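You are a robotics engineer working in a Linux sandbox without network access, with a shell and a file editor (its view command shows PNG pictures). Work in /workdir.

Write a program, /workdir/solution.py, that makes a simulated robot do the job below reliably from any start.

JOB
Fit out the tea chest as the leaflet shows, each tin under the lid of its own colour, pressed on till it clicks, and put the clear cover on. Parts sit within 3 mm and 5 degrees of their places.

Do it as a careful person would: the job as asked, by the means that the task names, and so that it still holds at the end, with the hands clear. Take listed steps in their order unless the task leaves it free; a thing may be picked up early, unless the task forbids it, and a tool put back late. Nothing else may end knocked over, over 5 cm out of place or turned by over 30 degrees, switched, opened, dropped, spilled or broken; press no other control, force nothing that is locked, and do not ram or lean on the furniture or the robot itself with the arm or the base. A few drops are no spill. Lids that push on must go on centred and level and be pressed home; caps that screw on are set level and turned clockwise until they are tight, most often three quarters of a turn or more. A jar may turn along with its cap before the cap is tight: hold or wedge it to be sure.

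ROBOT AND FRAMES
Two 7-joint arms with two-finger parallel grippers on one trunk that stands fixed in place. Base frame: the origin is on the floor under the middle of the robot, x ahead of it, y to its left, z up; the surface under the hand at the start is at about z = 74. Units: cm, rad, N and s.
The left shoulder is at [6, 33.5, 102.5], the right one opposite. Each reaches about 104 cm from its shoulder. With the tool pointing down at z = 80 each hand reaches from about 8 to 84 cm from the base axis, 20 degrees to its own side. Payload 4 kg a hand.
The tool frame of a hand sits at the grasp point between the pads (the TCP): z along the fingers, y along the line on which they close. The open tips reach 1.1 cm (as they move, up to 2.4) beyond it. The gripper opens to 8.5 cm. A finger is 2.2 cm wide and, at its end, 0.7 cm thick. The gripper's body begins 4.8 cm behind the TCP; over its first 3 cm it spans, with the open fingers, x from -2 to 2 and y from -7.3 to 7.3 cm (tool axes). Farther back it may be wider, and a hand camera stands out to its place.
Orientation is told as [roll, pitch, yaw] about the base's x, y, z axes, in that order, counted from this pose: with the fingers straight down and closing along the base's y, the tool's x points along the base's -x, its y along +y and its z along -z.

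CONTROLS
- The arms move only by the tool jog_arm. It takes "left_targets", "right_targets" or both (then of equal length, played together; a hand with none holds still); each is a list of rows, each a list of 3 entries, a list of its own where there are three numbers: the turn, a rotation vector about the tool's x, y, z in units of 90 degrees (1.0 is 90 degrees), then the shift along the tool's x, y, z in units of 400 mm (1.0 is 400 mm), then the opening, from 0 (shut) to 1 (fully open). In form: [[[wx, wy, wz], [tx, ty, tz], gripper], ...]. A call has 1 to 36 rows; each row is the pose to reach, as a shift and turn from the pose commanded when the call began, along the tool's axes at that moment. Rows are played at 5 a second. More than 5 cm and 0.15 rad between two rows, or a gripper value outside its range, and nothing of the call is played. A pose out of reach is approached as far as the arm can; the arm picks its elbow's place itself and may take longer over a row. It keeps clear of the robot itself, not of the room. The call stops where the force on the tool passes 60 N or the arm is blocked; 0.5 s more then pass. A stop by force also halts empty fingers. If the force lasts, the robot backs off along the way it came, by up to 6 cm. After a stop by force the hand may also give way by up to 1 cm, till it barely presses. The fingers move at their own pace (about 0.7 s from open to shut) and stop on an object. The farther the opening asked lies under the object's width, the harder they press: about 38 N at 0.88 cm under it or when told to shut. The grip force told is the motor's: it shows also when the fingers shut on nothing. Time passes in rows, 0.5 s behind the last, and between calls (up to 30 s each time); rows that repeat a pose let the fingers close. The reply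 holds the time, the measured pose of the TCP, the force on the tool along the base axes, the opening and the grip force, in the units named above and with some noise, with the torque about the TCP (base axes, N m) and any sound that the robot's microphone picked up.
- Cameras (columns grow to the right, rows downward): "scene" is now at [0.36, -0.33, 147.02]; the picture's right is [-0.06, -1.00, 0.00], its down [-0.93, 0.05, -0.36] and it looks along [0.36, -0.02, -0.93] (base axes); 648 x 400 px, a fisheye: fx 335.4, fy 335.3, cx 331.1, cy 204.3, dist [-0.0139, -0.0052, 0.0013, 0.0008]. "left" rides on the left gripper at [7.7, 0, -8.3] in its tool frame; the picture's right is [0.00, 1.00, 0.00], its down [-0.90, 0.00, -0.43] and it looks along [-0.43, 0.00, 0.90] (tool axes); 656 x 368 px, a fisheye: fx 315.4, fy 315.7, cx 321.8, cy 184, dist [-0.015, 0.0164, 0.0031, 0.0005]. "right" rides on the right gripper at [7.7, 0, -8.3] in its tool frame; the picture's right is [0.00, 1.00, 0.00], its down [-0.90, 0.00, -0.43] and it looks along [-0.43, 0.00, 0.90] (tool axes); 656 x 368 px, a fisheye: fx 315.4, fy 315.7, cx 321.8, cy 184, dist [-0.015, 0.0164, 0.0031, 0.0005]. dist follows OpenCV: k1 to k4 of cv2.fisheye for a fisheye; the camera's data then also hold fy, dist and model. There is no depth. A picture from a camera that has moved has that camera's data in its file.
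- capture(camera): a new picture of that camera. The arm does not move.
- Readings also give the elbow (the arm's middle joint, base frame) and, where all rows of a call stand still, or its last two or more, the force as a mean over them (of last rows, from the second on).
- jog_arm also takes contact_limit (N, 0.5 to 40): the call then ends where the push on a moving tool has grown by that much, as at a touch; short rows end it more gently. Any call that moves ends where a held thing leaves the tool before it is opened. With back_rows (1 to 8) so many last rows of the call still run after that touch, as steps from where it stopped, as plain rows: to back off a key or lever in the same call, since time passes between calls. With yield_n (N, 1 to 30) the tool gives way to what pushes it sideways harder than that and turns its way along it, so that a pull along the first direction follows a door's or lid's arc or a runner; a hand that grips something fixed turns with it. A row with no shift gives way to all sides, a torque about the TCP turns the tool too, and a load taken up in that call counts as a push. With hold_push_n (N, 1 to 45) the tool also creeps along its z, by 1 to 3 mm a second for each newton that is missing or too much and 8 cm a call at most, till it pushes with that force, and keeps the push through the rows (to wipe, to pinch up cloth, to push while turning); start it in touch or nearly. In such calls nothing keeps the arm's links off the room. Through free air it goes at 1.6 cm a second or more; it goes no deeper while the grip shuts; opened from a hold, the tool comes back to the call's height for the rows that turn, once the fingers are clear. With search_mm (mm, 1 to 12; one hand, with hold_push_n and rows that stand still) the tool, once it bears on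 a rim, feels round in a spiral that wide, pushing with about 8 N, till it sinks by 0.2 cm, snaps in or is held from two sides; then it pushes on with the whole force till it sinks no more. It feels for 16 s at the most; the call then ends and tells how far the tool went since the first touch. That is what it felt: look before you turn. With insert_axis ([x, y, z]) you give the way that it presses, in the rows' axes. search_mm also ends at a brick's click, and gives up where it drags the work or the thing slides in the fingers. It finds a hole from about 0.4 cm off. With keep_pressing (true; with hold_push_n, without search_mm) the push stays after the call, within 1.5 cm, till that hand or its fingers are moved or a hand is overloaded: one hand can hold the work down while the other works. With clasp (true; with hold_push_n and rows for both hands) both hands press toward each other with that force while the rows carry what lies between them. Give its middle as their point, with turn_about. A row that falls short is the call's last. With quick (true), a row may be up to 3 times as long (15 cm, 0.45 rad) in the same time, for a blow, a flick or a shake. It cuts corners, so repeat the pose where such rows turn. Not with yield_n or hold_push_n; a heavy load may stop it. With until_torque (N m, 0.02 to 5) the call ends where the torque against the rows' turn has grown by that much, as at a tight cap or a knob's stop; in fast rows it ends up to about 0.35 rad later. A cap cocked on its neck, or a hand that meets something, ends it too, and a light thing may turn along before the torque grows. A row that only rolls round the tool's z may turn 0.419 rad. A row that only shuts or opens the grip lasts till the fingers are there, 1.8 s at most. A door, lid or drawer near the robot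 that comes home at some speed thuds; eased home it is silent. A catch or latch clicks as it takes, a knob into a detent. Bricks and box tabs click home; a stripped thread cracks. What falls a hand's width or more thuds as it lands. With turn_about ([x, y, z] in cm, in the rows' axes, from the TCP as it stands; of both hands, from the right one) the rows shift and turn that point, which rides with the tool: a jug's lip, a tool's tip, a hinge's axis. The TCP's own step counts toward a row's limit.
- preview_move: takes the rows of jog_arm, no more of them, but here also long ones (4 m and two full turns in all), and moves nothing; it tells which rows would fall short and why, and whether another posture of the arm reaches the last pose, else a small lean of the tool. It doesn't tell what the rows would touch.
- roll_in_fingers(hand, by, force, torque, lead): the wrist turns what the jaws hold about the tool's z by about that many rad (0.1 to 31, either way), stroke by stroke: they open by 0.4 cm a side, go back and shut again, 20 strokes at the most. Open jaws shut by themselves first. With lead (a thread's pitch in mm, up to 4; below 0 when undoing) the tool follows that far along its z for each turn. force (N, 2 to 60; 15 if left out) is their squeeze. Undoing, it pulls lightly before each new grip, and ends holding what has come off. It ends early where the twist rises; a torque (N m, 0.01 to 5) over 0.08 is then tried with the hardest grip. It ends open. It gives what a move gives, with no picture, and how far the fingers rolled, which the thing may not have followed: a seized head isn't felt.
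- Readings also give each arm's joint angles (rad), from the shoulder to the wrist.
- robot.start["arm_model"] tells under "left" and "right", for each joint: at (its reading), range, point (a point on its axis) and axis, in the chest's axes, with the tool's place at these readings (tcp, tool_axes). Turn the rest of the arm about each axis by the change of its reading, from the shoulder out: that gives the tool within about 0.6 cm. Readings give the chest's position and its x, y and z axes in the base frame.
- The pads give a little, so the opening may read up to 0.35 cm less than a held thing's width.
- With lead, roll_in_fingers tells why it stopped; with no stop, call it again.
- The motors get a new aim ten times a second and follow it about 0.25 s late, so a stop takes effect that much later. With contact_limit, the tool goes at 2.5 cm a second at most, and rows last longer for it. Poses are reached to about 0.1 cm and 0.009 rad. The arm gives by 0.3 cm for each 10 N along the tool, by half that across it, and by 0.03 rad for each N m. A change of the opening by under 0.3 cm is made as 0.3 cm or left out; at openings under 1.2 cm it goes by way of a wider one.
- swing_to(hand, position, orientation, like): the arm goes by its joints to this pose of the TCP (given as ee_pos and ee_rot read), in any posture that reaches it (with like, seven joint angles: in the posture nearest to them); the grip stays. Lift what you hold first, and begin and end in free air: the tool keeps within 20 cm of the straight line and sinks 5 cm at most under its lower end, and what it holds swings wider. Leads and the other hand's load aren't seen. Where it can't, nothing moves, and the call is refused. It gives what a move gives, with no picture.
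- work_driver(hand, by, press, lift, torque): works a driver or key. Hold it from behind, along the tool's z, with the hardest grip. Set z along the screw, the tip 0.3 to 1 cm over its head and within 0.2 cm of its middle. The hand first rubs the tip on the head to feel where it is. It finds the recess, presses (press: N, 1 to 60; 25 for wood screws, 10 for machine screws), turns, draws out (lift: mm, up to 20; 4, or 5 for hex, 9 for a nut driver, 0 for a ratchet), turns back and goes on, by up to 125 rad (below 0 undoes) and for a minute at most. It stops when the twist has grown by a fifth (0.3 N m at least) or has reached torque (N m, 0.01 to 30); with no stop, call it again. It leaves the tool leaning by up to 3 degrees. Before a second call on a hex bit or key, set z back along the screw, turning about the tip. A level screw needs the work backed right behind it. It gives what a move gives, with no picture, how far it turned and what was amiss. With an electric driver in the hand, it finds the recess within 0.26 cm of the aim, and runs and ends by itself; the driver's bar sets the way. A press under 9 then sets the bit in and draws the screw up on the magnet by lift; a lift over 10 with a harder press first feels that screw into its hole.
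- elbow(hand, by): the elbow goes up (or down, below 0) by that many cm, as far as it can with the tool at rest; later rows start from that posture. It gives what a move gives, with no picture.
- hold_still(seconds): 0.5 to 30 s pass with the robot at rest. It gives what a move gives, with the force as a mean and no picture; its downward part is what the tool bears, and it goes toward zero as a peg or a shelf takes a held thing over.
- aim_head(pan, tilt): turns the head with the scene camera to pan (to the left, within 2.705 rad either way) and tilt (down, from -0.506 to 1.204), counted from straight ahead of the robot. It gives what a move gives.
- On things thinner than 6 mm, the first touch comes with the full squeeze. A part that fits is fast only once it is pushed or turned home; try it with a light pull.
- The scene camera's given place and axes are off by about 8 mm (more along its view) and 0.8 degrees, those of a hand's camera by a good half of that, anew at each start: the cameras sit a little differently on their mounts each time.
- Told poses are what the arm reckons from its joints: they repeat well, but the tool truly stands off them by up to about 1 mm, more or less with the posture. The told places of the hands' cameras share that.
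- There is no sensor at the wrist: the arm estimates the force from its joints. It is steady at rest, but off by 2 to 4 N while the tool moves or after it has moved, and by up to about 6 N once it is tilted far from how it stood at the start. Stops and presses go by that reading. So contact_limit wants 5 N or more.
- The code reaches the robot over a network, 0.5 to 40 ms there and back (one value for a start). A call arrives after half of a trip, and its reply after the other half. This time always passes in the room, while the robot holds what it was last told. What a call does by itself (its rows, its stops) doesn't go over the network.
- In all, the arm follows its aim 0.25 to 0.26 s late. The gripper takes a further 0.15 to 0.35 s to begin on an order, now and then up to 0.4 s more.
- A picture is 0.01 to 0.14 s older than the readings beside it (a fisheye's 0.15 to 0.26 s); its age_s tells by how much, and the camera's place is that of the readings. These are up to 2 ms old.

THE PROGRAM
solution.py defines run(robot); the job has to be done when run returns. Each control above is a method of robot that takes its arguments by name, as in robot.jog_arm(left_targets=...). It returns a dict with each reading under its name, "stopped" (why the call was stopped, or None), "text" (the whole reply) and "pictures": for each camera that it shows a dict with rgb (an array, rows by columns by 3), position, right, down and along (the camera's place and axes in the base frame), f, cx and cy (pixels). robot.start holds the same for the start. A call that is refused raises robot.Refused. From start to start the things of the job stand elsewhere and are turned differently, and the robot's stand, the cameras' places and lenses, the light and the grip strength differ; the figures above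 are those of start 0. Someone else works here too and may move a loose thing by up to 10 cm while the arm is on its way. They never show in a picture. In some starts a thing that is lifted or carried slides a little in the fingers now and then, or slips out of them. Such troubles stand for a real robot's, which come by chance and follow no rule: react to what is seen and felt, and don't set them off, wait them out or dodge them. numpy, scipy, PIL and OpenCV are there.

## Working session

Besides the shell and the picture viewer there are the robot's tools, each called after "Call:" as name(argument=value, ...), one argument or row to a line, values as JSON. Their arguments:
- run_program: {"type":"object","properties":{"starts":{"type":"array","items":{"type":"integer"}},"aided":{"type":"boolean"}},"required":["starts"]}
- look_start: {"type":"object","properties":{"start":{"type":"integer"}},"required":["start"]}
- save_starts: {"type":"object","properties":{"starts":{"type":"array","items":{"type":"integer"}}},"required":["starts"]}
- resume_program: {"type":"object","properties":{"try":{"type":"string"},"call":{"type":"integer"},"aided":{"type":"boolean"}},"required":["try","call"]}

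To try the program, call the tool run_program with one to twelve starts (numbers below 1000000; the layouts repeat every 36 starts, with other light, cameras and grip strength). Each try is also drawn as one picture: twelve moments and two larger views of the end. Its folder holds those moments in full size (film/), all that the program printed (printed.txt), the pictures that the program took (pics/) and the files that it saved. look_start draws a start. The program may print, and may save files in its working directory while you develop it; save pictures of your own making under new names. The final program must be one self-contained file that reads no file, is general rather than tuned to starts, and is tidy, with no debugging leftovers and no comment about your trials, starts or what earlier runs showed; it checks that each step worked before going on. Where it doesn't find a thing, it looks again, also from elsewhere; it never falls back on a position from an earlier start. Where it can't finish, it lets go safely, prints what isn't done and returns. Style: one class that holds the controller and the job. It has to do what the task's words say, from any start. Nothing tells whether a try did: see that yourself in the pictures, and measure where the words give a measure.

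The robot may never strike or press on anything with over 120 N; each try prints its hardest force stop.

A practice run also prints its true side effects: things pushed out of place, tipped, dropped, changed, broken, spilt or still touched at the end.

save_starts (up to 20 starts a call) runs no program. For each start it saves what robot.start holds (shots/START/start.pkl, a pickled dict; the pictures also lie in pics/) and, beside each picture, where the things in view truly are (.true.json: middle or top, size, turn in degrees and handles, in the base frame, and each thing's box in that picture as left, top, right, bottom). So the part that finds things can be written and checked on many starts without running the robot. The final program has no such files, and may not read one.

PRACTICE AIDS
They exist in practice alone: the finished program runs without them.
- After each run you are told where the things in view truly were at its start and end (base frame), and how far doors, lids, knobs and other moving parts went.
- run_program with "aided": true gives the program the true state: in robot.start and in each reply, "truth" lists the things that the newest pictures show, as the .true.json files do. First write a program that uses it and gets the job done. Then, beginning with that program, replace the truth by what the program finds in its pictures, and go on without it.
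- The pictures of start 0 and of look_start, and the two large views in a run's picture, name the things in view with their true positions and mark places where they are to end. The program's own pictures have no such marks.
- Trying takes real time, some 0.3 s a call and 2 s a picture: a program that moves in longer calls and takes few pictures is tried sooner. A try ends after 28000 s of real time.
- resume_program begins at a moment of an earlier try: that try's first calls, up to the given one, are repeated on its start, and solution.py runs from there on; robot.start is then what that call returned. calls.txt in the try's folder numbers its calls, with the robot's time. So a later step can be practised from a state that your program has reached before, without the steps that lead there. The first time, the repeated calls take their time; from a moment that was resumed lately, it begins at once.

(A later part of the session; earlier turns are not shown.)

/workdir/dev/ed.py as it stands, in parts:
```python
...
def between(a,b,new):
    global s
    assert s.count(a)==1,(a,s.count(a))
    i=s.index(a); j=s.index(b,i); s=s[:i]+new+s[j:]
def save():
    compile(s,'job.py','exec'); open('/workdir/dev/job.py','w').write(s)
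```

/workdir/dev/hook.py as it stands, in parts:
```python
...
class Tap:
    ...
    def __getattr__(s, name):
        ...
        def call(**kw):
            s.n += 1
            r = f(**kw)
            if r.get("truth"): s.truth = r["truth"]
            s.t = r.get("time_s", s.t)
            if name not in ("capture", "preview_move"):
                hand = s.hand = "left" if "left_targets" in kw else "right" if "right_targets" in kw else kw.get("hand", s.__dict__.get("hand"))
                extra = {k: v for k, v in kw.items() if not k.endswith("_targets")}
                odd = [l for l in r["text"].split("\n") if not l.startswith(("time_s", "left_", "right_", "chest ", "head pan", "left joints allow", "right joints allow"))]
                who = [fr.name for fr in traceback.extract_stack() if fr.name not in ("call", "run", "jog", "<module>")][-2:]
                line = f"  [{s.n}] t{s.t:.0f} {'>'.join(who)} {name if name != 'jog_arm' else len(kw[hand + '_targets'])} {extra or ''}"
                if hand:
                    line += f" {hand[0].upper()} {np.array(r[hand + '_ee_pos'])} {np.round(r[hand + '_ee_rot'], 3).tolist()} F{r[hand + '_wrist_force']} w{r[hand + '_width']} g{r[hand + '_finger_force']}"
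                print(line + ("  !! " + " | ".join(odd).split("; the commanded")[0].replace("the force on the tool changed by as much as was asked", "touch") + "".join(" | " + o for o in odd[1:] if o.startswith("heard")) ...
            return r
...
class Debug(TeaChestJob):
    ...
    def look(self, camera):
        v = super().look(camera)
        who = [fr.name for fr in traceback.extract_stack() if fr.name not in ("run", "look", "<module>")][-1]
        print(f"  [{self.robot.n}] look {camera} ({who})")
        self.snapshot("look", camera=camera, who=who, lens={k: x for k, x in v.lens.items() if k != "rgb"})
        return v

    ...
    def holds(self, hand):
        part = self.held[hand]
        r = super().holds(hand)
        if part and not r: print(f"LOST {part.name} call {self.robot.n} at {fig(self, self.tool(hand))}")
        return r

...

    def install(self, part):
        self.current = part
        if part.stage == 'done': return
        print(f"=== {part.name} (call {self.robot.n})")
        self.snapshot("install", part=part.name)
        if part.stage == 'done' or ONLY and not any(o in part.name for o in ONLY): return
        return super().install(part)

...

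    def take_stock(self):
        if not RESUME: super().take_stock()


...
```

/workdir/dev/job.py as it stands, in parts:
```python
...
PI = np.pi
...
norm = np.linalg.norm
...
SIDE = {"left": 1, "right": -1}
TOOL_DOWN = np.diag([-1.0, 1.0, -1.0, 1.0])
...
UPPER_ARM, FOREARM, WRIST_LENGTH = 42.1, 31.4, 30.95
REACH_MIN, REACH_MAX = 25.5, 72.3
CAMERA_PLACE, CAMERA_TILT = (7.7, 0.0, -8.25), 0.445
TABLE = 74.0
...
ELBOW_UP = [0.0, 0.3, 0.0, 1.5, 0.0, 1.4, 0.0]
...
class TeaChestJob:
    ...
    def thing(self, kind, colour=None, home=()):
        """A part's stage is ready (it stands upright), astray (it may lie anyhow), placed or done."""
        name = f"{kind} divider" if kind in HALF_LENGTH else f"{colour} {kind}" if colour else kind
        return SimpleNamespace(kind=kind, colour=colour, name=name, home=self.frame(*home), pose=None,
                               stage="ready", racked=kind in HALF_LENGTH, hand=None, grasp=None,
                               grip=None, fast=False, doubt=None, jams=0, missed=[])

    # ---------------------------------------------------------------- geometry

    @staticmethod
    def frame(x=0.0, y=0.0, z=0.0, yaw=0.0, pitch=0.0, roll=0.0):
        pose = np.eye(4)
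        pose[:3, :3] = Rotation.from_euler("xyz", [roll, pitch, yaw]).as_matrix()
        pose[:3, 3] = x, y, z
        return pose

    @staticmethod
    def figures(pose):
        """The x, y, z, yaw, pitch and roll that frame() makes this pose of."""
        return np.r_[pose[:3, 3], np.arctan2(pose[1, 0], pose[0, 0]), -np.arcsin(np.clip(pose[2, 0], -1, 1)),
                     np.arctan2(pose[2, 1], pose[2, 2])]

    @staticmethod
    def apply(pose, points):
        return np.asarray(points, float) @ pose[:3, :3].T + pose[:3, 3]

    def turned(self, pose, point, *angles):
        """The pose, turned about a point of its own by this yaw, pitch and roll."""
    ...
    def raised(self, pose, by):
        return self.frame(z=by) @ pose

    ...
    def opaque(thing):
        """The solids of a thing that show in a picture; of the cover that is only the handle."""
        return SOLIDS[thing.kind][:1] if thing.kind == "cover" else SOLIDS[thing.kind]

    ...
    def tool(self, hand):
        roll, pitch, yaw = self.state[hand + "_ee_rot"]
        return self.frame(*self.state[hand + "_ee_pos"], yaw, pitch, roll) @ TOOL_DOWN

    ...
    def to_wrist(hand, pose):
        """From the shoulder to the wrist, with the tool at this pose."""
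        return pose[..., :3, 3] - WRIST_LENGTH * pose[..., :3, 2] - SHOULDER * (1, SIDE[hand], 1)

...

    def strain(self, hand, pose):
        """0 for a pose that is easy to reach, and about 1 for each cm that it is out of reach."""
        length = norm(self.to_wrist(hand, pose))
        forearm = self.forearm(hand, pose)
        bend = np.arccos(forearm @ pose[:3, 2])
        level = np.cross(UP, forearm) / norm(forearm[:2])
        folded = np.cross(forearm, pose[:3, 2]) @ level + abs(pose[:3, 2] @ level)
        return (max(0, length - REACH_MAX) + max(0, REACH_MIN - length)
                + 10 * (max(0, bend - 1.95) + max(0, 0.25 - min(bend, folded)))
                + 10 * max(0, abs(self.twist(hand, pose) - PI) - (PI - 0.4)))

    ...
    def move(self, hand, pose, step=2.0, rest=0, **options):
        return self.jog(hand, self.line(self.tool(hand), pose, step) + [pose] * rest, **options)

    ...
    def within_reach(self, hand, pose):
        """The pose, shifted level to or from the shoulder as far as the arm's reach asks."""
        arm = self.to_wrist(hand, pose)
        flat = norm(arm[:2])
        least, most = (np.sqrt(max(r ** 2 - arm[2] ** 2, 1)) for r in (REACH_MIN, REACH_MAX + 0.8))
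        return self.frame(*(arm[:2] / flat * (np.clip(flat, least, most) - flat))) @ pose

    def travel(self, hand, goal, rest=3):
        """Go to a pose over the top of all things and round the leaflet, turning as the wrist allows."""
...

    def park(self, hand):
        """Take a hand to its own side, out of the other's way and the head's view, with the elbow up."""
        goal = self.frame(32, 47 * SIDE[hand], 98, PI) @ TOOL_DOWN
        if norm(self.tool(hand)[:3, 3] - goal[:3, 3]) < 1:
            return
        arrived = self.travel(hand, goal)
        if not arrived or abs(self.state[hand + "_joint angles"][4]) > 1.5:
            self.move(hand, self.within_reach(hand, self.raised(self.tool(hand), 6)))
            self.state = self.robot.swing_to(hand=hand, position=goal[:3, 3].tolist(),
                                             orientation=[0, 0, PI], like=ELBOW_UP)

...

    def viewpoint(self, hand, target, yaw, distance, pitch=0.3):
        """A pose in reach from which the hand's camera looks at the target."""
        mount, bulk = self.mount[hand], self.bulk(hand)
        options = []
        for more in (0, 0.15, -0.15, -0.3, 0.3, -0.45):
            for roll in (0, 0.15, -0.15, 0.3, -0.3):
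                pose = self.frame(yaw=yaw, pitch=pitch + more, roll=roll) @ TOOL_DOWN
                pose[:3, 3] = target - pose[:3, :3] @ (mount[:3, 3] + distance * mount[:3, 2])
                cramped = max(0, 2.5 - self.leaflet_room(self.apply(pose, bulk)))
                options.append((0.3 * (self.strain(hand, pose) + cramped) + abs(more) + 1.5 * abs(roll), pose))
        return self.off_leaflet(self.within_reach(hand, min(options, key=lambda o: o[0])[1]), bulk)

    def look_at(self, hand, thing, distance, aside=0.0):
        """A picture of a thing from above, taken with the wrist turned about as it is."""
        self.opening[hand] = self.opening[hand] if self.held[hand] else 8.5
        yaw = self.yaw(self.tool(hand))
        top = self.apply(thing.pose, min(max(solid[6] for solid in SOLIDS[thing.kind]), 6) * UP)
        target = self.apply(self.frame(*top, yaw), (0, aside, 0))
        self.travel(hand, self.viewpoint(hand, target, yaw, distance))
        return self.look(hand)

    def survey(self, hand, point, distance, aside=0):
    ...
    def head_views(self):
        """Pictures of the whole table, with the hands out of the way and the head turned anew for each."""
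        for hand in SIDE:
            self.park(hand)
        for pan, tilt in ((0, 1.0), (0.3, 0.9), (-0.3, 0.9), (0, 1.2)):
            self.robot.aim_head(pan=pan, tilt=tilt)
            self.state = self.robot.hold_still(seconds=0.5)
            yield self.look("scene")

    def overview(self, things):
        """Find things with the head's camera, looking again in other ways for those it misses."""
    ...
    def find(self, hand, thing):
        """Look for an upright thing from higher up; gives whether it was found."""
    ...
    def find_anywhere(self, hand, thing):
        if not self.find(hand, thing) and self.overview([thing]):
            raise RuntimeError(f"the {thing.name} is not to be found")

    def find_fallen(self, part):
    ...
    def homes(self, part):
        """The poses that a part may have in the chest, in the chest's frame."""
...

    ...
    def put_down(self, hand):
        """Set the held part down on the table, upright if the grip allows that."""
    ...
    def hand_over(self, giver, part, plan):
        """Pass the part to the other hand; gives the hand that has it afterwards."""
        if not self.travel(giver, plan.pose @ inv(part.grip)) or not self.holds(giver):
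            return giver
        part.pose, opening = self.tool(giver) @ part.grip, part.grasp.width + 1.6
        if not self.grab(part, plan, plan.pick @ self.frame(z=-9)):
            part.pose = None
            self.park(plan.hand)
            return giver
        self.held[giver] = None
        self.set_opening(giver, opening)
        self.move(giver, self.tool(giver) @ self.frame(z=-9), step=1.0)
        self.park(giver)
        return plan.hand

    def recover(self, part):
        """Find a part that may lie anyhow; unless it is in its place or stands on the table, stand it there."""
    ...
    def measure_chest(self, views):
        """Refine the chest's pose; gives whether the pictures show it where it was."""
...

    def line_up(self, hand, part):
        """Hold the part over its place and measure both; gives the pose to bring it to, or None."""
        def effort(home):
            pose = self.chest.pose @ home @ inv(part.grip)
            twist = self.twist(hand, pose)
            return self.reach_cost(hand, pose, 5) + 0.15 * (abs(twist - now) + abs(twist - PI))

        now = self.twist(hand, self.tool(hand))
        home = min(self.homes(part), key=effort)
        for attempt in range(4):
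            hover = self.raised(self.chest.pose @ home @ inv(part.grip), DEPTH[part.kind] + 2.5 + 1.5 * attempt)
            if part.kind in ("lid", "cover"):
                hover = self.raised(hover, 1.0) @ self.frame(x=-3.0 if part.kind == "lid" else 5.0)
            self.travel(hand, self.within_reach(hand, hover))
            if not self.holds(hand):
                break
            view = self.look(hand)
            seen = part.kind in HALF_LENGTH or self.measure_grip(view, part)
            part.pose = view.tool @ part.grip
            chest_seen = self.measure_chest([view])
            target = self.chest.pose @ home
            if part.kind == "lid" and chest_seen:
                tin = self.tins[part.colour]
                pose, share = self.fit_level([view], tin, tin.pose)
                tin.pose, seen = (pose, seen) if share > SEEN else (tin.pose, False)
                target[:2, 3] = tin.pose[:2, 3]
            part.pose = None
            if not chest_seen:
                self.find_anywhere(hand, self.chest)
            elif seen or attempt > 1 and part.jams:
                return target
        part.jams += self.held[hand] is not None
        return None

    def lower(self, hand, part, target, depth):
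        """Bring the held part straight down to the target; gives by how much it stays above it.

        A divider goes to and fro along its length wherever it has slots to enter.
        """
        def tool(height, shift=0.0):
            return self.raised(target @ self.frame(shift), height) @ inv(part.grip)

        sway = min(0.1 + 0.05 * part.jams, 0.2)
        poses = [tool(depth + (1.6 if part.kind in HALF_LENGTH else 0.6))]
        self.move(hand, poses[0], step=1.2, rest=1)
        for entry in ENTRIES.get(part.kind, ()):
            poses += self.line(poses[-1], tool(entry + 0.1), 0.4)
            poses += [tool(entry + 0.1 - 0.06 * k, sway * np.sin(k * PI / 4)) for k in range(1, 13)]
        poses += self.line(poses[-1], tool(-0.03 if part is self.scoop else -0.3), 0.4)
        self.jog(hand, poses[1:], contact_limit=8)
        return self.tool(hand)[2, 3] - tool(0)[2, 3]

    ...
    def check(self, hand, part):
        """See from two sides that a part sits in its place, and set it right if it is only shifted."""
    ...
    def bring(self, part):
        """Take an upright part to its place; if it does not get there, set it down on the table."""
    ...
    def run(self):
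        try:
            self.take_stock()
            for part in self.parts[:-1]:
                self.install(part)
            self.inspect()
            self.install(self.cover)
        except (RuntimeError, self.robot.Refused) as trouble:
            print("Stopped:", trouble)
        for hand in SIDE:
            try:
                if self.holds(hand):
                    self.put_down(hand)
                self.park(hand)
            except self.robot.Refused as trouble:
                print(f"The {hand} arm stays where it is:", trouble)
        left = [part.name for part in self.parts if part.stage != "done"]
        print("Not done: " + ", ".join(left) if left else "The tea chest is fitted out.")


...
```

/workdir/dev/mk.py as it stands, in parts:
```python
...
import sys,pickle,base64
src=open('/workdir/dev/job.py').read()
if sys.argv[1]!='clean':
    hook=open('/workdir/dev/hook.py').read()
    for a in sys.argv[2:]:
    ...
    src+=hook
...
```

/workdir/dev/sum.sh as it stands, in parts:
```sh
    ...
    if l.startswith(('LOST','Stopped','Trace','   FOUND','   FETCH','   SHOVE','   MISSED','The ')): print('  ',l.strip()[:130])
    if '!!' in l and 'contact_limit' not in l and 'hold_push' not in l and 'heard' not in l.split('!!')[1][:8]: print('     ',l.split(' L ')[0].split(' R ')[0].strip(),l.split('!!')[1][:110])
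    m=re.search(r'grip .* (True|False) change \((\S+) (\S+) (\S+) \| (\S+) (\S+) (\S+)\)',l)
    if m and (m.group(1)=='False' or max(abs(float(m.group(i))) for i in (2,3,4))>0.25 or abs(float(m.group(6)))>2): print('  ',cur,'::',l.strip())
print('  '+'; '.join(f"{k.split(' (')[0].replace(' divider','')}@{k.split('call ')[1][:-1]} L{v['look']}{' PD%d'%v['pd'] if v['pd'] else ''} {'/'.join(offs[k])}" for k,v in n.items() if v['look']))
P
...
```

View /tmp/a.png

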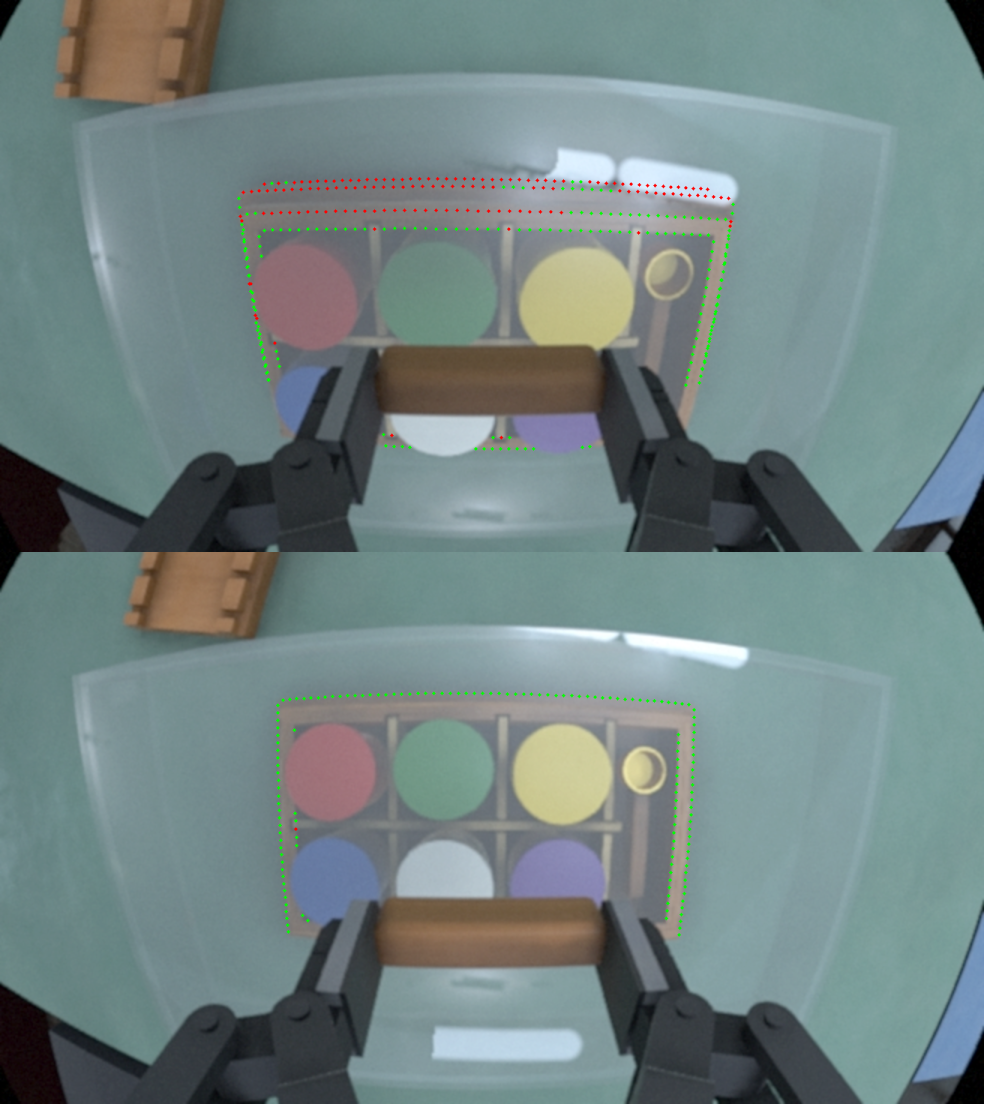

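```bash
cd /workdir; cat > /tmp/e5.py <<'P'
import sys; sys.path.insert(0,'/workdir/dev'); import ed; from ed import *
rep("REACH_MIN, REACH_MAX = 25.5, 72.3\n","REACH_MIN, REACH_MAX, STEEPEST = 25.5, 72.3, 1.42\n")
rep('''    def strain(self, hand, pose):
        """0 for a pose that is easy to reach, and about 1 for each cm that it is out of reach."""
        length = norm(self.to_wrist(hand, pose))
''','''    @staticmethod
    def nearest(height):
        """How near over the shoulder the wrist may come, before the arm folds up or the upper arm stands upright."""
        below_elbow = np.clip(UPPER_ARM * np.sin(STEEPEST) - height, 0, FOREARM)
        return max(np.sqrt(max(REACH_MIN ** 2 - height ** 2, 0)),
                   UPPER_ARM * np.cos(STEEPEST) + np.sqrt(FOREARM ** 2 - below_elbow ** 2))

    def strain(self, hand, pose):
        """0 for a pose that is easy to reach, and about 1 for each cm that it is out of reach."""
        arm = self.to_wrist(hand, pose)
''')
rep("return (max(0, length - REACH_MAX) + max(0, REACH_MIN - length)","return (max(0, norm(arm) - REACH_MAX) + max(0, self.nearest(arm[2]) - norm(arm[:2]))")
rep('''        least, most = (np.sqrt(max(r ** 2 - arm[2] ** 2, 1)) for r in (REACH_MIN, REACH_MAX + 0.8))
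''','''        least, most = self.nearest(arm[2]), np.sqrt(max((REACH_MAX + 0.8) ** 2 - arm[2] ** 2, 1))
''')
between("    def park(self, hand):","    def viewpoint(",'''    def contorted(self, hand):
        """Whether the shoulder or the wrist has turned over, so that its joints will soon be at their ends."""
        joints = self.state[hand + "_joint angles"]
        return joints[1] < 0 or abs(joints[4]) > 1.7

    def park(self, hand):
        """Take a hand to its own side, out of the other's way and the head's view, with the elbow up."""
        goal = self.frame(41, 51 * SIDE[hand], 97, PI) @ TOOL_DOWN
        arrived = norm(self.tool(hand)[:3, 3] - goal[:3, 3]) < 1 or self.travel(hand, goal)
        if not arrived or self.contorted(hand):
            self.move(hand, self.within_reach(hand, self.raised(self.tool(hand), 6)))
            self.state = self.robot.swing_to(hand=hand, position=goal[:3, 3].tolist(),
                                             orientation=[0, 0, PI], like=ELBOW_UP)

    def take_over(self, hand):
        """Make a hand ready to work, with the other one out of its way."""
        self.park("left" if hand == "right" else "right")
        if self.contorted(hand):
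            self.park(hand)

''')
rep('''        self.travel(hand, self.viewpoint(hand, target, yaw, distance))
        return self.look(hand)
''','''        self.travel(hand, self.viewpoint(hand, target, yaw, distance))
        return self.past_load(self.look(hand))
''')
rep('''    @staticmethod
    def project(''','''    def past_load(self, view):
        """The view, with what its hand holds counted among the things that hide others."""
        part = self.held[view.camera]
        view.fingers += [(view.tool @ part.grip, self.opaque(part))] if part else []
        return view

    @staticmethod
    def project(''')
rep('''        if not self.find(hand, thing) and self.overview([thing]):
            raise RuntimeError(f"the {thing.name} is not to be found")
''','''        """Look for a thing with the hand's camera, and else with the head's; gives whether the hand's saw it."""
        close = self.find(hand, thing)
        if not close and self.overview([thing]):
            raise RuntimeError(f"the {thing.name} is not to be found")
        return close
''')
rep("        home = min(self.homes(part), key=effort)\n","        home, chest_seen = min(self.homes(part), key=effort), False\n")
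rep('''            part.pose = view.tool @ part.grip
            chest_seen = self.measure_chest([view])
''','''            chest_seen = self.measure_chest([self.past_load(view)]) or chest_seen
''')
rep('''            part.pose = None
            if not chest_seen:
                self.find_anywhere(hand, self.chest)
''','''            if not chest_seen:
                chest_seen = self.find_anywhere(hand, self.chest)
''')
rep('''        self.move(hand, poses[0], step=1.2, rest=1)
''','''        if not self.move(hand, poses[0], step=1.2, rest=1):
            return np.inf
''')
between("    def install(self, part):","    def take_stock(",'''    def stand_down(self):
        """Set down whatever is held and take both hands out of the way."""
        for hand in sorted(SIDE, key=lambda hand: self.held[hand] is not None):
            try:
                if self.holds(hand):
                    self.put_down(hand)
                self.park(hand)
            except self.robot.Refused as trouble:
                print(f"The {hand} arm stays where it is:", trouble)

    def install(self, part):
        """Get a part into its place, going on from wherever it ends up if it slips or jams."""
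        for _ in range(20):
            try:
                if part.stage == "astray":
                    self.recover(part)
                elif part.stage == "ready":
                    self.bring(part)
                if part.stage == "placed":
                    self.check(part.hand, part)
            except self.robot.Refused:
                self.stand_down()
            if part.stage in ("placed", "done"):
                return
            if any(self.held.values()):
                break
        raise RuntimeError(f"the {part.name} could not be put in its place")

''')
between('''        for hand in SIDE:
            try:
                if self.holds(hand):
                    self.put_down(hand)
                self.park(hand)
            except self.robot.Refused as trouble:
                print(f"The {hand} arm stays where it is:", trouble)
        left =''',"        left = [part","        self.stand_down()\n")
save()
P
python3 /tmp/e5.py; python3 - <<'P'
h=open('/workdir/dev/hook.py').read()
h=h.replace('''            r = f(**kw)
''','''            try:
                r = f(**kw)
            except s.Refused as e:
                print(f"Traceback REFUSED {name} call {s.n}: {str(e)[:150]}"); raise
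''')
h=h.replace('''if name not in ("capture", "preview_move"):''','''if name == "swing_to": print(f"Traceback SWING call {s.n}")
            if name not in ("capture", "preview_move"):''')
open('/workdir/dev/hook.py','w').write(h)
P
grep -l swing_to runs/*/log.txt; python3 dev/mk.py dbg
```

```text
ok 1879
```

Call:
run_program(
  starts=[44,37,38,40,41,12,13,14],
  aided=true,
)

```text
start 44: the program ran to its end; ended at 705 s after 407 calls; force stops 0; side effects: none; picture: runs/024_start44/film.png
truly, at the start (base frame, cm): tea chest middle [57.5, 2.0, 76.1], turned -90.0 degrees; short divider middle [62.3, 34.7, 77.5], turned -117.0 degrees; short divider middle [64.9, 33.4, 77.5], turned -117.0 degrees; short divider middle [67.6, 32.0, 77.5], turned -117.0 degrees; long divider middle [70.3, 30.7, 77.5], turned -117.0 degrees; red tea tin middle [43.8, 12.7, 76.6], turned 34.0 degrees; green tea tin middle [33.5, 13.5, 76.6], turned 46.0 degrees; yellow tea tin middle [81.7, 33.3, 76.6], turned 31.0 degrees; blue tea tin middle [46.1, 35.2, 76.6], turned 127.0 degrees; white tea tin middle [34.9, -1.4, 76.6], turned -129.0 degrees; purple tea tin middle [49.6, 49.0, 76.6], turned 8.0 degrees; tea scoop middle [72.4, 10.5, 75.1], turned -40.0 degrees; clear chest cover middle [76.5, -34.6, 77.0], turned -122.0 degrees; red tin lid middle [38.7, -42.3, 74.6], turned 94.0 degrees; green tin lid middle [47.9, -41.2, 74.6], turned 2.0 degrees; yellow tin lid middle [41.4, -24.0, 74.6], turned 14.0 degrees
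truly, at the end (base frame, cm): tea chest middle [57.5, 2.0, 76.1], turned -90.0 degrees; short divider middle [57.5, 7.5, 76.4], turned 180.0 degrees; short divider middle [57.5, 1.0, 76.4], turned 180.0 degrees; short divider middle [57.5, -5.5, 76.4], turned 180.0 degrees; long divider middle [57.5, 3.8, 76.4], turned -90.0 degrees; red tea tin middle [60.8, 10.8, 77.3], turned 37.0 degrees; green tea tin middle [60.9, 4.3, 77.3], turned 51.0 degrees; yellow tea tin middle [60.8, -2.1, 77.3], turned -11.0 degrees; blue tea tin middle [54.3, 10.8, 77.3], turned 91.0 degrees; white tea tin middle [54.3, 4.4, 77.3], turned -135.0 degrees; purple tea tin middle [54.3, -2.2, 77.3], turned -37.0 degrees; tea scoop middle [57.6, -8.2, 75.8], turned -90.0 degrees; clear chest cover middle [57.6, 1.9, 79.8], turned -90.0 degrees; red tin lid middle [60.8, 10.8, 79.6], turned 144.0 degrees; green tin lid middle [60.9, 4.3, 79.6], turned 46.0 degrees; yellow tin lid middle [60.8, -2.1, 79.6], turned 23.0 degrees
Traceback SWING call 4
The tea chest is fitted out.
calls 407 cpu 47 robot time 704.7

start 37: the program ran to its end; ended at 708 s after 419 calls; force stops 0; side effects: none; picture: runs/024_start37/film.png
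truly, at the start (base frame, cm): tea chest middle [45.4, -6.9, 76.1], turned 16.0 degrees; short divider middle [71.4, 27.2, 77.5], turned -91.0 degrees; short divider middle [74.4, 27.1, 77.5], turned -91.0 degrees; short divider middle [77.4, 27.1, 77.5], turned -91.0 degrees; long divider middle [80.4, 27.1, 77.5], turned -91.0 degrees; red tea tin middle [62.9, 19.9, 76.6], turned 146.0 degrees; green tea tin middle [36.4, 13.2, 76.6], turned -74.0 degrees; yellow tea tin middle [47.6, 21.4, 76.6], turned 11.0 degrees; blue tea tin middle [46.3, 37.4, 76.6], turned -65.0 degrees; white tea tin middle [60.8, 37.8, 76.6], turned 45.0 degrees; purple tea tin middle [77.3, 5.8, 76.6], turned -143.0 degrees; tea scoop middle [71.7, -5.6, 75.1], turned 114.0 degrees; clear chest cover middle [83.3, -39.6, 77.0], turned -110.0 degrees; red tin lid middle [60.7, -46.4, 74.6], turned 47.0 degrees; green tin lid middle [62.5, -35.9, 74.6], turned -64.0 degrees; yellow tin lid middle [54.8, -26.4, 74.6], turned -87.0 degrees
truly, at the end (base frame, cm): tea chest middle [45.4, -6.9, 76.1], turned 16.0 degrees; short divider middle [40.0, -8.6, 76.4], turned 106.0 degrees; short divider middle [46.3, -6.8, 76.4], turned -74.0 degrees; short divider middle [52.5, -4.9, 76.4], turned -74.0 degrees; long divider middle [43.6, -7.6, 76.4], turned 16.0 degrees; red tea tin middle [36.0, -6.3, 77.3], turned 99.0 degrees; green tea tin middle [42.3, -4.5, 77.3], turned -91.0 degrees; yellow tea tin middle [48.6, -2.6, 77.3], turned -14.0 degrees; blue tea tin middle [38.0, -12.5, 77.3], turned -140.0 degrees; white tea tin middle [44.1, -10.8, 77.3], turned -6.0 degrees; purple tea tin middle [50.5, -8.9, 77.3], turned 179.0 degrees; tea scoop middle [55.1, -4.2, 75.8], turned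 16.0 degrees; clear chest cover middle [45.4, -6.8, 79.8], turned 16.0 degrees; red tin lid middle [36.0, -6.3, 79.6], turned 102.0 degrees; green tin lid middle [42.3, -4.5, 79.6], turned -24.0 degrees; yellow tin lid middle [48.6, -2.6, 79.6], turned -58.0 degrees
The tea chest is fitted out.
calls 419 cpu 54 robot time 708.3

start 38: the program ran to its end; ended at 642 s after 365 calls; force stops 0; side effects: none; picture: runs/024_start38/film.png
truly, at the start (base frame, cm): tea chest middle [56.7, 1.7, 76.1], turned -91.0 degrees; short divider middle [59.9, 35.3, 77.5], turned -90.0 degrees; short divider middle [62.9, 35.3, 77.5], turned -90.0 degrees; short divider middle [65.9, 35.3, 77.5], turned -90.0 degrees; long divider middle [68.9, 35.3, 77.5], turned -90.0 degrees; red tea tin middle [47.1, 23.7, 76.6], turned 65.0 degrees; green tea tin middle [71.2, 11.4, 76.6], turned 95.0 degrees; yellow tea tin middle [32.3, 32.0, 76.6], turned 28.0 degrees; blue tea tin middle [35.5, 12.5, 76.6], turned -63.0 degrees; white tea tin middle [74.0, 2.0, 76.6], turned 16.0 degrees; purple tea tin middle [41.9, 39.3, 76.6], turned 105.0 degrees; tea scoop middle [61.4, -18.1, 75.1], turned 47.0 degrees; clear chest cover middle [79.6, -40.1, 77.0], turned 153.0 degrees; red tin lid middle [39.7, -33.2, 74.6], turned 17.0 degrees; green tin lid middle [48.5, -41.4, 74.6], turned 162.0 degrees; yellow tin lid middle [49.5, -18.5, 74.6], turned -90.0 degrees
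truly, at the end (base frame, cm): tea chest middle [56.7, 1.7, 76.1], turned -91.0 degrees; short divider middle [56.8, 7.2, 76.4], turned 179.0 degrees; short divider middle [56.7, 0.7, 76.4], turned 179.0 degrees; short divider middle [56.6, -5.8, 76.4], turned 179.0 degrees; long divider middle [56.8, 3.4, 76.4], turned -91.0 degrees; red tea tin middle [60.3, 10.5, 77.3], turned 43.0 degrees; green tea tin middle [60.0, 4.0, 77.3], turned 79.0 degrees; yellow tea tin middle [60.0, -2.6, 77.3], turned 0.0 degrees; blue tea tin middle [53.7, 10.7, 77.3], turned -55.0 degrees; white tea tin middle [53.6, 4.0, 77.3], turned 17.0 degrees; purple tea tin middle [53.5, -2.5, 77.3], turned 61.0 degrees; tea scoop middle [56.5, -8.4, 75.8], turned -91.0 degrees; clear chest cover middle [56.8, 1.6, 79.8], turned 89.0 degrees; red tin lid middle [60.3, 10.5, 79.6], turned 45.0 degrees; green tin lid middle [60.0, 4.0, 79.6], turned -154.0 degrees; yellow tin lid middle [60.0, -2.6, 79.6], turned -104.0 degrees
The tea chest is fitted out.
calls 365 cpu 45 robot time 642.4

start 40: the program ran to its end; ended at 752 s after 412 calls; force stops 0; side effects: none; picture: runs/024_start40/film.png
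truly, at the start (base frame, cm): tea chest middle [62.5, -3.0, 76.1], turned -90.0 degrees; short divider middle [71.1, 22.8, 77.5], turned -90.0 degrees; short divider middle [74.1, 22.8, 77.5], turned -90.0 degrees; short divider middle [77.1, 22.7, 77.5], turned -90.0 degrees; long divider middle [80.1, 22.7, 77.5], turned -90.0 degrees; red tea tin middle [63.9, 36.8, 76.6], turned 146.0 degrees; green tea tin middle [61.0, 26.0, 76.6], turned 156.0 degrees; yellow tea tin middle [44.8, 47.5, 76.6], turned -56.0 degrees; blue tea tin middle [53.6, 38.2, 76.6], turned -126.0 degrees; white tea tin middle [40.3, 23.1, 76.6], turned -76.0 degrees; purple tea tin middle [42.1, 5.1, 76.6], turned -145.0 degrees; tea scoop middle [53.4, -26.6, 75.1], turned -10.0 degrees; clear chest cover middle [84.4, -40.9, 77.0], turned -18.0 degrees; red tin lid middle [47.9, -45.5, 74.6], turned -4.0 degrees; green tin lid middle [59.6, -48.5, 74.6], turned -84.0 degrees; yellow tin lid middle [42.6, -3.8, 74.6], turned -107.0 degrees
truly, at the end (base frame, cm): tea chest middle [62.5, -3.0, 76.1], turned -90.0 degrees; short divider middle [62.4, 2.6, 76.4], turned -180.0 degrees; short divider middle [62.5, -3.9, 76.4], turned -180.0 degrees; short divider middle [62.5, -10.4, 76.4], turned 180.0 degrees; long divider middle [62.5, -1.1, 76.4], turned -90.0 degrees; red tea tin middle [65.8, 5.9, 77.3], turned 122.0 degrees; green tea tin middle [65.8, -0.6, 77.3], turned 137.0 degrees; yellow tea tin middle [65.8, -7.0, 77.3], turned -110.0 degrees; blue tea tin middle [59.3, 6.0, 77.3], turned -154.0 degrees; white tea tin middle [59.3, -0.7, 77.3], turned -109.0 degrees; purple tea tin middle [59.3, -7.1, 77.3], turned -138.0 degrees; tea scoop middle [62.4, -13.1,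 75.8], turned -90.0 degrees; clear chest cover middle [62.6, -3.0, 79.8], turned 90.0 degrees; red tin lid middle [65.8, 5.9, 79.6], turned 44.0 degrees; green tin lid middle [65.8, -0.6, 79.6], turned -48.0 degrees; yellow tin lid middle [65.8, -7.0, 79.6], turned -115.0 degrees
The tea chest is fitted out.
calls 412 cpu 74 robot time 752.3

start 41: the program ran to its end; ended at 860 s after 301 calls; force stops 0; side effects: none; picture: runs/024_start41/film.png
truly, at the start (base frame, cm): tea chest middle [57.5, 2.0, 76.1], turned -90.0 degrees; short divider middle [66.0, 32.0, 77.5], turned -90.0 degrees; short divider middle [69.0, 32.0, 77.5], turned -90.0 degrees; short divider middle [72.0, 32.0, 77.5], turned -90.0 degrees; long divider middle [75.0, 32.0, 77.5], turned -90.0 degrees; red tea tin middle [62.7, 51.5, 76.6], turned 27.0 degrees; green tea tin middle [42.2, 14.6, 76.6], turned -139.0 degrees; yellow tea tin middle [40.7, 42.4, 76.6], turned -76.0 degrees; blue tea tin middle [84.8, 38.9, 76.6], turned 132.0 degrees; white tea tin middle [53.2, 31.8, 76.6], turned 19.0 degrees; purple tea tin middle [61.2, 20.3, 76.6], turned -81.0 degrees; tea scoop middle [70.8, 2.3, 75.1], turned -26.0 degrees; clear chest cover middle [80.0, -40.4, 77.0], turned -2.0 degrees; red tin lid middle [45.0, -46.5, 74.6], turned -10.0 degrees; green tin lid middle [57.9, -29.5, 74.6], turned 41.0 degrees; yellow tin lid middle [44.1, 1.9, 74.6], turned -87.0 degrees
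truly, at the end (base frame, cm): tea chest middle [57.5, 2.0, 76.1], turned -90.0 degrees; short divider middle [57.5, 7.6, 76.4], turned 180.0 degrees; short divider middle [57.4, 1.1, 76.4], turned 180.0 degrees; short divider middle [57.4, -5.4, 76.4], turned 180.0 degrees; long divider middle [74.3, 25.9, 77.5], turned -72.0 degrees; red tea tin middle [62.7, 51.5, 76.6], turned 27.0 degrees; green tea tin middle [42.2, 14.6, 76.6], turned -139.0 degrees; yellow tea tin middle [40.7, 42.4, 76.6], turned -76.0 degrees; blue tea tin middle [84.8, 38.9, 76.6], turned 132.0 degrees; white tea tin middle [53.2, 31.8, 76.6], turned 19.0 degrees; purple tea tin middle [61.2, 20.3, 76.6], turned -81.0 degrees; tea scoop middle [70.8, 2.3, 75.1], turned -26.0 degrees; clear chest cover middle [80.0, -40.4, 77.0], turned -2.0 degrees; red tin lid middle [45.0, -46.5, 74.6], turned -10.0 degrees; green tin lid middle [57.9, -29.5, 74.6], turned 41.0 degrees; yellow tin lid middle [44.1, 1.9, 74.6], turned -87.0 degrees
Stopped: the long divider could not be put in its place
Not done: long divider, red tin, green tin, yellow tin, blue tin, white tin, purple tin, red lid, green lid, yellow lid, blue lid, white lid, purple lid, scoop, cover
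calls 301 cpu 288 robot time 860.4

start 12: the program ran to its end; ended at 666 s after 378 calls; force stops 0; side effects: none; picture: runs/024_start12/film.png
truly, at the start (base frame, cm): tea chest middle [56.2, 3.8, 76.1], turned -85.0 degrees; short divider middle [66.0, 32.0, 77.5], turned -90.0 degrees; short divider middle [69.0, 32.0, 77.5], turned -90.0 degrees; short divider middle [72.0, 32.0, 77.5], turned -90.0 degrees; long divider middle [75.0, 32.0, 77.5], turned -90.0 degrees; red tea tin middle [46.6, 24.8, 76.6], turned 26.0 degrees; green tea tin middle [55.9, 38.6, 76.6], turned -88.0 degrees; yellow tea tin middle [56.3, 50.4, 76.6], turned -135.0 degrees; blue tea tin middle [37.6, 32.7, 76.6], turned -52.0 degrees; white tea tin middle [66.2, 50.9, 76.6], turned 3.0 degrees; purple tea tin middle [71.2, 12.1, 76.6], turned 83.0 degrees; tea scoop middle [36.5, 10.6, 75.1], turned 75.0 degrees; clear chest cover middle [78.9, -36.1, 77.0], turned 63.0 degrees; red tin lid middle [43.5, -36.2, 74.6], turned -72.0 degrees; green tin lid middle [52.5, -29.7, 74.6], turned 128.0 degrees; yellow tin lid middle [72.8, -6.1, 74.6], turned 94.0 degrees
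truly, at the end (base frame, cm): tea chest middle [56.2, 3.8, 76.1], turned -85.0 degrees; short divider middle [55.7, 9.3, 76.4], turned -175.0 degrees; short divider middle [56.2, 2.8, 76.4], turned -175.0 degrees; short divider middle [56.9, -3.6, 76.4], turned -175.0 degrees; long divider middle [56.0, 5.6, 76.4], turned -85.0 degrees; red tea tin middle [58.7, 12.9, 77.3], turned 17.0 degrees; green tea tin middle [59.3, 6.5, 77.3], turned -122.0 degrees; yellow tea tin middle [59.9, 0.0, 77.3], turned 173.0 degrees; blue tea tin middle [52.1, 12.3, 77.3], turned -68.0 degrees; white tea tin middle [52.9, 5.8, 77.3], turned -33.0 degrees; purple tea tin middle [53.5, -0.7, 77.3], turned 72.0 degrees; tea scoop middle [57.1, -6.3, 75.8], turned -84.0 degrees; clear chest cover middle [56.3, 3.9, 79.8], turned 95.0 degrees; red tin lid middle [58.7, 12.9, 79.6], turned -31.0 degrees; green tin lid middle [59.3, 6.5, 79.6], turned 153.0 degrees; yellow tin lid middle [59.9, 0.0, 79.6], turned 93.0 degrees
The tea chest is fitted out.
calls 378 cpu 50 robot time 666.2

start 13: the program ran to its end; ended at 793 s after 453 calls; force stops 0; side effects: none; picture: runs/024_start13/film.png
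truly, at the start (base frame, cm): tea chest middle [51.0, 2.3, 76.1], turned 174.0 degrees; short divider middle [67.1, 22.3, 77.5], turned -88.0 degrees; short divider middle [70.1, 22.4, 77.5], turned -88.0 degrees; short divider middle [73.1, 22.5, 77.5], turned -88.0 degrees; long divider middle [76.1, 22.6, 77.5], turned -88.0 degrees; red tea tin middle [50.8, 23.4, 76.6], turned -69.0 degrees; green tea tin middle [31.6, 40.5, 76.6], turned 10.0 degrees; yellow tea tin middle [55.5, 33.0, 76.6], turned -72.0 degrees; blue tea tin middle [57.4, 41.6, 76.6], turned 8.0 degrees; white tea tin middle [44.6, 37.1, 76.6], turned 101.0 degrees; purple tea tin middle [56.4, 50.0, 76.6], turned -99.0 degrees; tea scoop middle [71.0, 6.6, 75.1], turned 165.0 degrees; clear chest cover middle [79.4, -33.0, 77.0], turned 14.0 degrees; red tin lid middle [42.6, -38.6, 74.6], turned -58.0 degrees; green tin lid middle [52.8, -29.9, 74.6], turned 3.0 degrees; yellow tin lid middle [67.2, -13.1, 74.6], turned -13.0 degrees
truly, at the end (base frame, cm): tea chest middle [51.0, 2.3, 76.1], turned 174.0 degrees; short divider middle [56.6, 1.7, 76.4], turned -96.0 degrees; short divider middle [50.1, 2.4, 76.4], turned -96.0 degrees; short divider middle [43.7, 3.1, 76.4], turned -96.0 degrees; long divider middle [52.9, 2.1, 76.4], turned 174.0 degrees; red tea tin middle [59.3, -1.9, 77.3], turned -96.0 degrees; green tea tin middle [53.0, -1.1, 77.3], turned -35.0 degrees; yellow tea tin middle [46.6, -0.4, 77.3], turned -104.0 degrees; blue tea tin middle [60.1, 4.6, 77.3], turned -39.0 degrees; white tea tin middle [53.7, 5.3, 77.3], turned 51.0 degrees; purple tea tin middle [47.2, 6.0, 77.3], turned -165.0 degrees; tea scoop middle [40.9, 3.5, 75.8], turned 174.0 degrees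; clear chest cover middle [50.9, 2.3, 79.8], turned -6.0 degrees; red tin lid middle [59.3, -1.9, 79.6], turned -23.0 degrees; green tin lid middle [53.0, -1.1, 79.6], turned 35.0 degrees; yellow tin lid middle [46.6, -0.4, 79.6], turned 8.0 degrees
The tea chest is fitted out.
calls 453 cpu 70 robot time 792.7

start 14: the program ran to its end; ended at 619 s after 360 calls; force stops 0; side effects: none; picture: runs/024_start14/film.png
truly, at the start (base frame, cm): tea chest middle [44.7, -1.8, 76.1], turned -180.0 degrees; short divider middle [66.0, 22.0, 77.5], turned -90.0 degrees; short divider middle [69.0, 22.0, 77.5], turned -90.0 degrees; short divider middle [72.0, 22.0, 77.5], turned -90.0 degrees; long divider middle [75.0, 22.0, 77.5], turned -90.0 degrees; red tea tin middle [29.3, 17.9, 76.6], turned 60.0 degrees; green tea tin middle [65.6, 2.6, 76.6], turned -105.0 degrees; yellow tea tin middle [84.1, 23.9, 76.6], turned -13.0 degrees; blue tea tin middle [59.1, 39.2, 76.6], turned 20.0 degrees; white tea tin middle [51.7, 13.8, 76.6], turned 12.0 degrees; purple tea tin middle [67.4, 37.7, 76.6], turned 95.0 degrees; tea scoop middle [68.7, -10.3, 75.1], turned -153.0 degrees; clear chest cover middle [70.9, -44.1, 77.0], turned -91.0 degrees; red tin lid middle [46.4, -48.0, 74.6], turned 54.0 degrees; green tin lid middle [57.0, -52.2, 74.6], turned -83.0 degrees; yellow tin lid middle [50.9, -26.1, 74.6], turned -34.0 degrees
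truly, at the end (base frame, cm): tea chest middle [44.7, -1.8, 76.1], turned -180.0 degrees; short divider middle [50.3, -1.8, 76.4], turned -90.0 degrees; short divider middle [43.8, -1.8, 76.4], turned -90.0 degrees; short divider middle [37.3, -1.9, 76.4], turned -90.0 degrees; long divider middle [46.7, -1.9, 76.4], turned -180.0 degrees; red tea tin middle [53.5, -5.0, 77.3], turned 54.0 degrees; green tea tin middle [47.0, -5.0, 77.3], turned -127.0 degrees; yellow tea tin middle [40.6, -5.1, 77.3], turned -56.0 degrees; blue tea tin middle [53.6, 1.5, 77.3], turned -20.0 degrees; white tea tin middle [47.1, 1.5, 77.3], turned -3.0 degrees; purple tea tin middle [40.7, 1.4, 77.3], turned 38.0 degrees; tea scoop middle [34.6, -1.6, 75.8], turned 180.0 degrees; clear chest cover middle [44.6, -1.8, 79.8], turned 180.0 degrees; red tin lid middle [53.5, -5.0, 79.6], turned 101.0 degrees; green tin lid middle [47.0, -5.0, 79.6], turned -34.0 degrees; yellow tin lid middle [40.6, -5.1, 79.6], turned -8.0 degrees
The tea chest is fitted out.
calls 360 cpu 44 robot time 618.8
```

```bash
cd /workdir; python3 - <<'P'
s=open('dev/sum.sh').read()
s=s.replace("""print('  '+'; '.join(f"{k.split(' (')[0].replace(' divider','')}@{k.split('call ')[1][:-1]} L{v['look']}{' PD%d'%v['pd'] if v['pd'] else ''} {'/'.join(offs[k])}" for k,v in n.items() if v['look']))""",
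"""print('  '+'; '.join(f"{k.split(' (')[0].replace(' divider','')}@{k.split('call ')[1][:-1]} L{v['look']}{' PD%d'%v['pd'] if v['pd'] else ''} {'/'.join(o.split(',')[0] for o in offs[k])}" for k,v in n.items() if v['look']>4 or k.startswith('insp')))""")
s=s.replace("'The ')","'The l','The r')").replace("if '!!' in l and","if '!!' in l and 'held thing left' not in l and")
open('dev/sum.sh','w').write(s)
P
dev/sum.sh 024_start{44,37,38,40,12,13,14}; dev/sum.sh 024_start41 | head -24; sed -n 1,6p runs/024_start44/log.txt | cut -c1-260
```

```text
#### 024_start44
   Traceback SWING call 4
  red tin@93 L5 .17; white tin@161 L6 .21/.09; purple tin@190 L6 .18/.05; red lid@219 L6 .20/.02; green lid@252 L6 .23/.14; inspect@381 L4 .02/.13/.09/.07/.11/.06/.12
#### 024_start37
   MISSED blue tin call 146
   purple tin (call 180) :: grip purple tin False change (0.00 0.00 0.00 | 0.0 -0.0 0.0)
   purple tin (call 180) :: grip purple tin False change (0.00 0.00 0.00 | 0.0 -0.0 -0.0)
   purple tin (call 180) :: grip purple tin False change (0.00 0.00 0.00 | 0.0 -0.0 0.0)
   purple tin (call 180) :: grip purple tin False change (-0.00 0.00 0.00 | 0.0 -0.0 -0.0)
   scoop (call 359) :: grip scoop False change (0.00 0.00 0.00 | 0.0 -0.0 0.0)
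   scoop (call 359) :: grip scoop False change (0.00 0.00 0.00 | 0.0 0.0 0.0)
   scoop (call 359) :: grip scoop False change (0.00 0.00 0.00 | 0.0 0.0 0.0)
   scoop (call 359) :: grip scoop False change (0.00 0.00 0.00 | 0.0 -0.0 -0.0)
  blue tin@139 L6 .11; purple tin@180 L9 PD1 .12; red lid@214 L6 .19/.03; white lid@307 L6 .19/.07; scoop@359 L9 PD1 .15; inspect@393 L4 .01/.06/.13/.17/.05/.13/.12
#### 024_start38
  green lid@210 L6 .21/.05; inspect@340 L4 .14/.03/.13/.11/.17/.12/.06
#### 024_start40
   LOST short divider call 51 at (73.04 20.41 90.33 | 81.8 0.1 179.8)
   FOUND short divider call 59 tilt 89 (74.16 22.55 77.09 | 89.6 -0.6 -89.4) err[-0.04 -0.14  0.01] -0.4deg truetilt 90
   FETCH left cost 10.5 w3.4 o4.6 g1.0 z[-0.01  0.01 -1.  ] pass 0.9
   FOUND short divider call 83 tilt 0 (36.00 -20.91 74.00 | 105.5 0.0 0.0) err[-0.    0.09  0.  ] 0.5deg
   MISSED white tin call 203
  short@43 L13 PD1 .08; white tin@196 L6 .12; yellow lid@278 L6 .18/.14; inspect@386 L4 .09/.09/.11/.08/.09/.09/.04
#### 024_start12
   MISSED red tin call 98
   green lid (call 217) :: grip green lid False change (0.00 0.00 0.00 | 0.0 0.0 0.0)
   green lid (call 217) :: grip green lid False change (0.00 0.00 0.00 | 0.0 -0.0 0.0)
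   green lid (call 217) :: grip green lid False change (0.00 0.00 0.00 | 0.0 -0.0 0.0)
   green lid (call 217) :: grip green lid False change (0.00 0.00 0.00 | 0.0 -0.0 0.0)
  red tin@91 L6 .10; green lid@217 L9 PD1 .09; inspect@353 L4 .13/.07/.13/.03/.16/.18/.05
#### 024_start13
   LOST white tin call 164 at (46.99 28.98 92.48 | -27.1 -0.1 -179.6)
   FOUND white tin call 172 tilt 90 (41.63 30.25 76.58 | 34.9 90.0 -180.0) err[-0.51 -0.44 -0.02] truetilt 90
   FETCH left cost 0.8 w5.05 o7.4 g0.0 z[ 0.28  0.47 -0.84]
   FOUND white tin call 190 tilt 0 (54.07 21.08 74.00 | 75.1 0.0 0.0) err[-0.03  0.08  0.  ]
   scoop (call 393) :: grip scoop False change (0.00 0.00 0.00 | -0.0 -0.0 0.0)
  white tin@156 L13 PD1 .08; purple tin@206 L6 .18/.14; red lid@234 L6 .19/.07; blue lid@307 L6 .19/.04; purple lid@360 L6 .22/.05; scoop@393 L5 .05; inspect@412 L4 .09/.10/.11/.02/.09/.04/.04; cover@420 L6 PD1 .09
#### 024_start14
  scoop@310 L6 .18/.13; inspect@335 L4 .06/.04/.10/.03/.07/.15/.15
#### 024_start41
   LOST long divider call 81 at (75.04 32.08 86.27 | 90.1 0.1 -179.9)
   FOUND long divider call 89 tilt 90 (71.77 31.03 74.76 | 122.6 2.8 -89.8) err[-4.66 -1.89 -2.74] 32.6deg
   FETCH left cost 7.8 w3.4 o5.8 g2.9 z[ 0.02 -0.04 -1.  ] pass 0.3
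   MISSED long divider call 92
   FOUND long divider call 100 tilt 86 (71.76 32.72 75.09 | -126.8 5.2 86.1) err[-4.6   1.73 -2.29] -36.8deg
   FETCH left cost 7.9 w3.4 o5.8 g2.1 z[-0.    0.11 -0.99] pass 0.8
   MISSED long divider call 104
   FOUND long divider call 112 tilt 84 (71.85 31.11 74.77 | 125.6 3.0 -83.5) err[-4.53 -1.77 -2.54] 35.6deg
   SHOVE left cost -0.9 from [70.14 38.96 76.76] z[ 0.  0. -1.] by [-4.25 -7.36]
   FOUND long divider call 124 tilt 89 (71.71 32.60 75.52 | -126.3 7.2 88.6) err[-4.66  1.7  -1.94] -36.3deg
   FETCH left cost 7.4 w3.4 o5.8 g1.3 z[ 0.05  0.11 -0.99] pass 1.5
   MISSED long divider call 127
   FOUND long divider call 135 tilt 86 (72.04 30.48 74.86 | -53.9 -3.2 85.9) err[-4.33 -2.21 -2.52] 36.1deg
   FETCH left cost 8.2 w3.4 o5.8 g3.2 z[-0.02 -0.09 -1.  ] pass 0.3
   MISSED long divider call 140
   FOUND long divider call 148 tilt 88 (72.32 29.91 74.63 | 125.7 1.6 -88.0) err[-4.36 -1.88 -2.81] 35.7deg
   SHOVE left cost -0.9 from [70.6  37.77 76.72] z[ 0.  0. -1.] by [-4.   -6.93]
   FOUND long divider call 160 tilt 88 (72.50 29.49 74.93 | -54.1 -3.7 87.6) err[-4.17 -2.3  -2.5 ] 35.9deg
   FETCH left cost 7.8 w3.4 o5.8 g2.9 z[ 0.   -0.08 -1.  ] pass 0.3
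   MISSED long divider call 164
   FOUND long divider call 172 tilt 90 (69.39 28.16 74.94 | -53.5 -3.8 -90.3) err[-4.54 -1.63 -2.57] 36.5deg
   FETCH left cost 7.8 w3.4 o5.8 g2.4 z[ 0.04 -0.06 -1.  ] pass 0.6
   MISSED long divider call 175
  [1] t5 park>travel 21  L [41.53 49.04 97.96] [-0.002, 0.0, 2.868] F[-0.5, 0.4, 0.3] w8.53 g0.0
  [2] t6 park>travel 5  L [40.97 51.01 96.93] [0.002, -0.002, -3.142] F[-1.0, -0.1, 0.1] w8.53 g0.1
  [3] t7 park>move 3  L [ 40.97  50.95 102.99] [0.0, 0.0, -3.142] F[-0.7, -0.2, -1.4] w8.53 g0.0
Traceback SWING call 4
  [4] t14 head_views>park swing_to {'hand': 'left', 'position': [41.0, 51.0, 97.0], 'orientation': [0, 0, 3.141592653589793], 'like': [0.0, 0.3, 0.0, 1.5, 0.0, 1.4, 0.0]} L [40.99 50.99 96.97] [-0.002, 0.002, 3.138] F[-0.4, -0.2, 0.9] w8.53 g0.2
  [5] t19 park>travel 21  R [ 41.98 -47.67  97.39] [-0.004, 0.0, -2.87] F[-1.3, -0.8, 0.5] w8.53 g0.0
```

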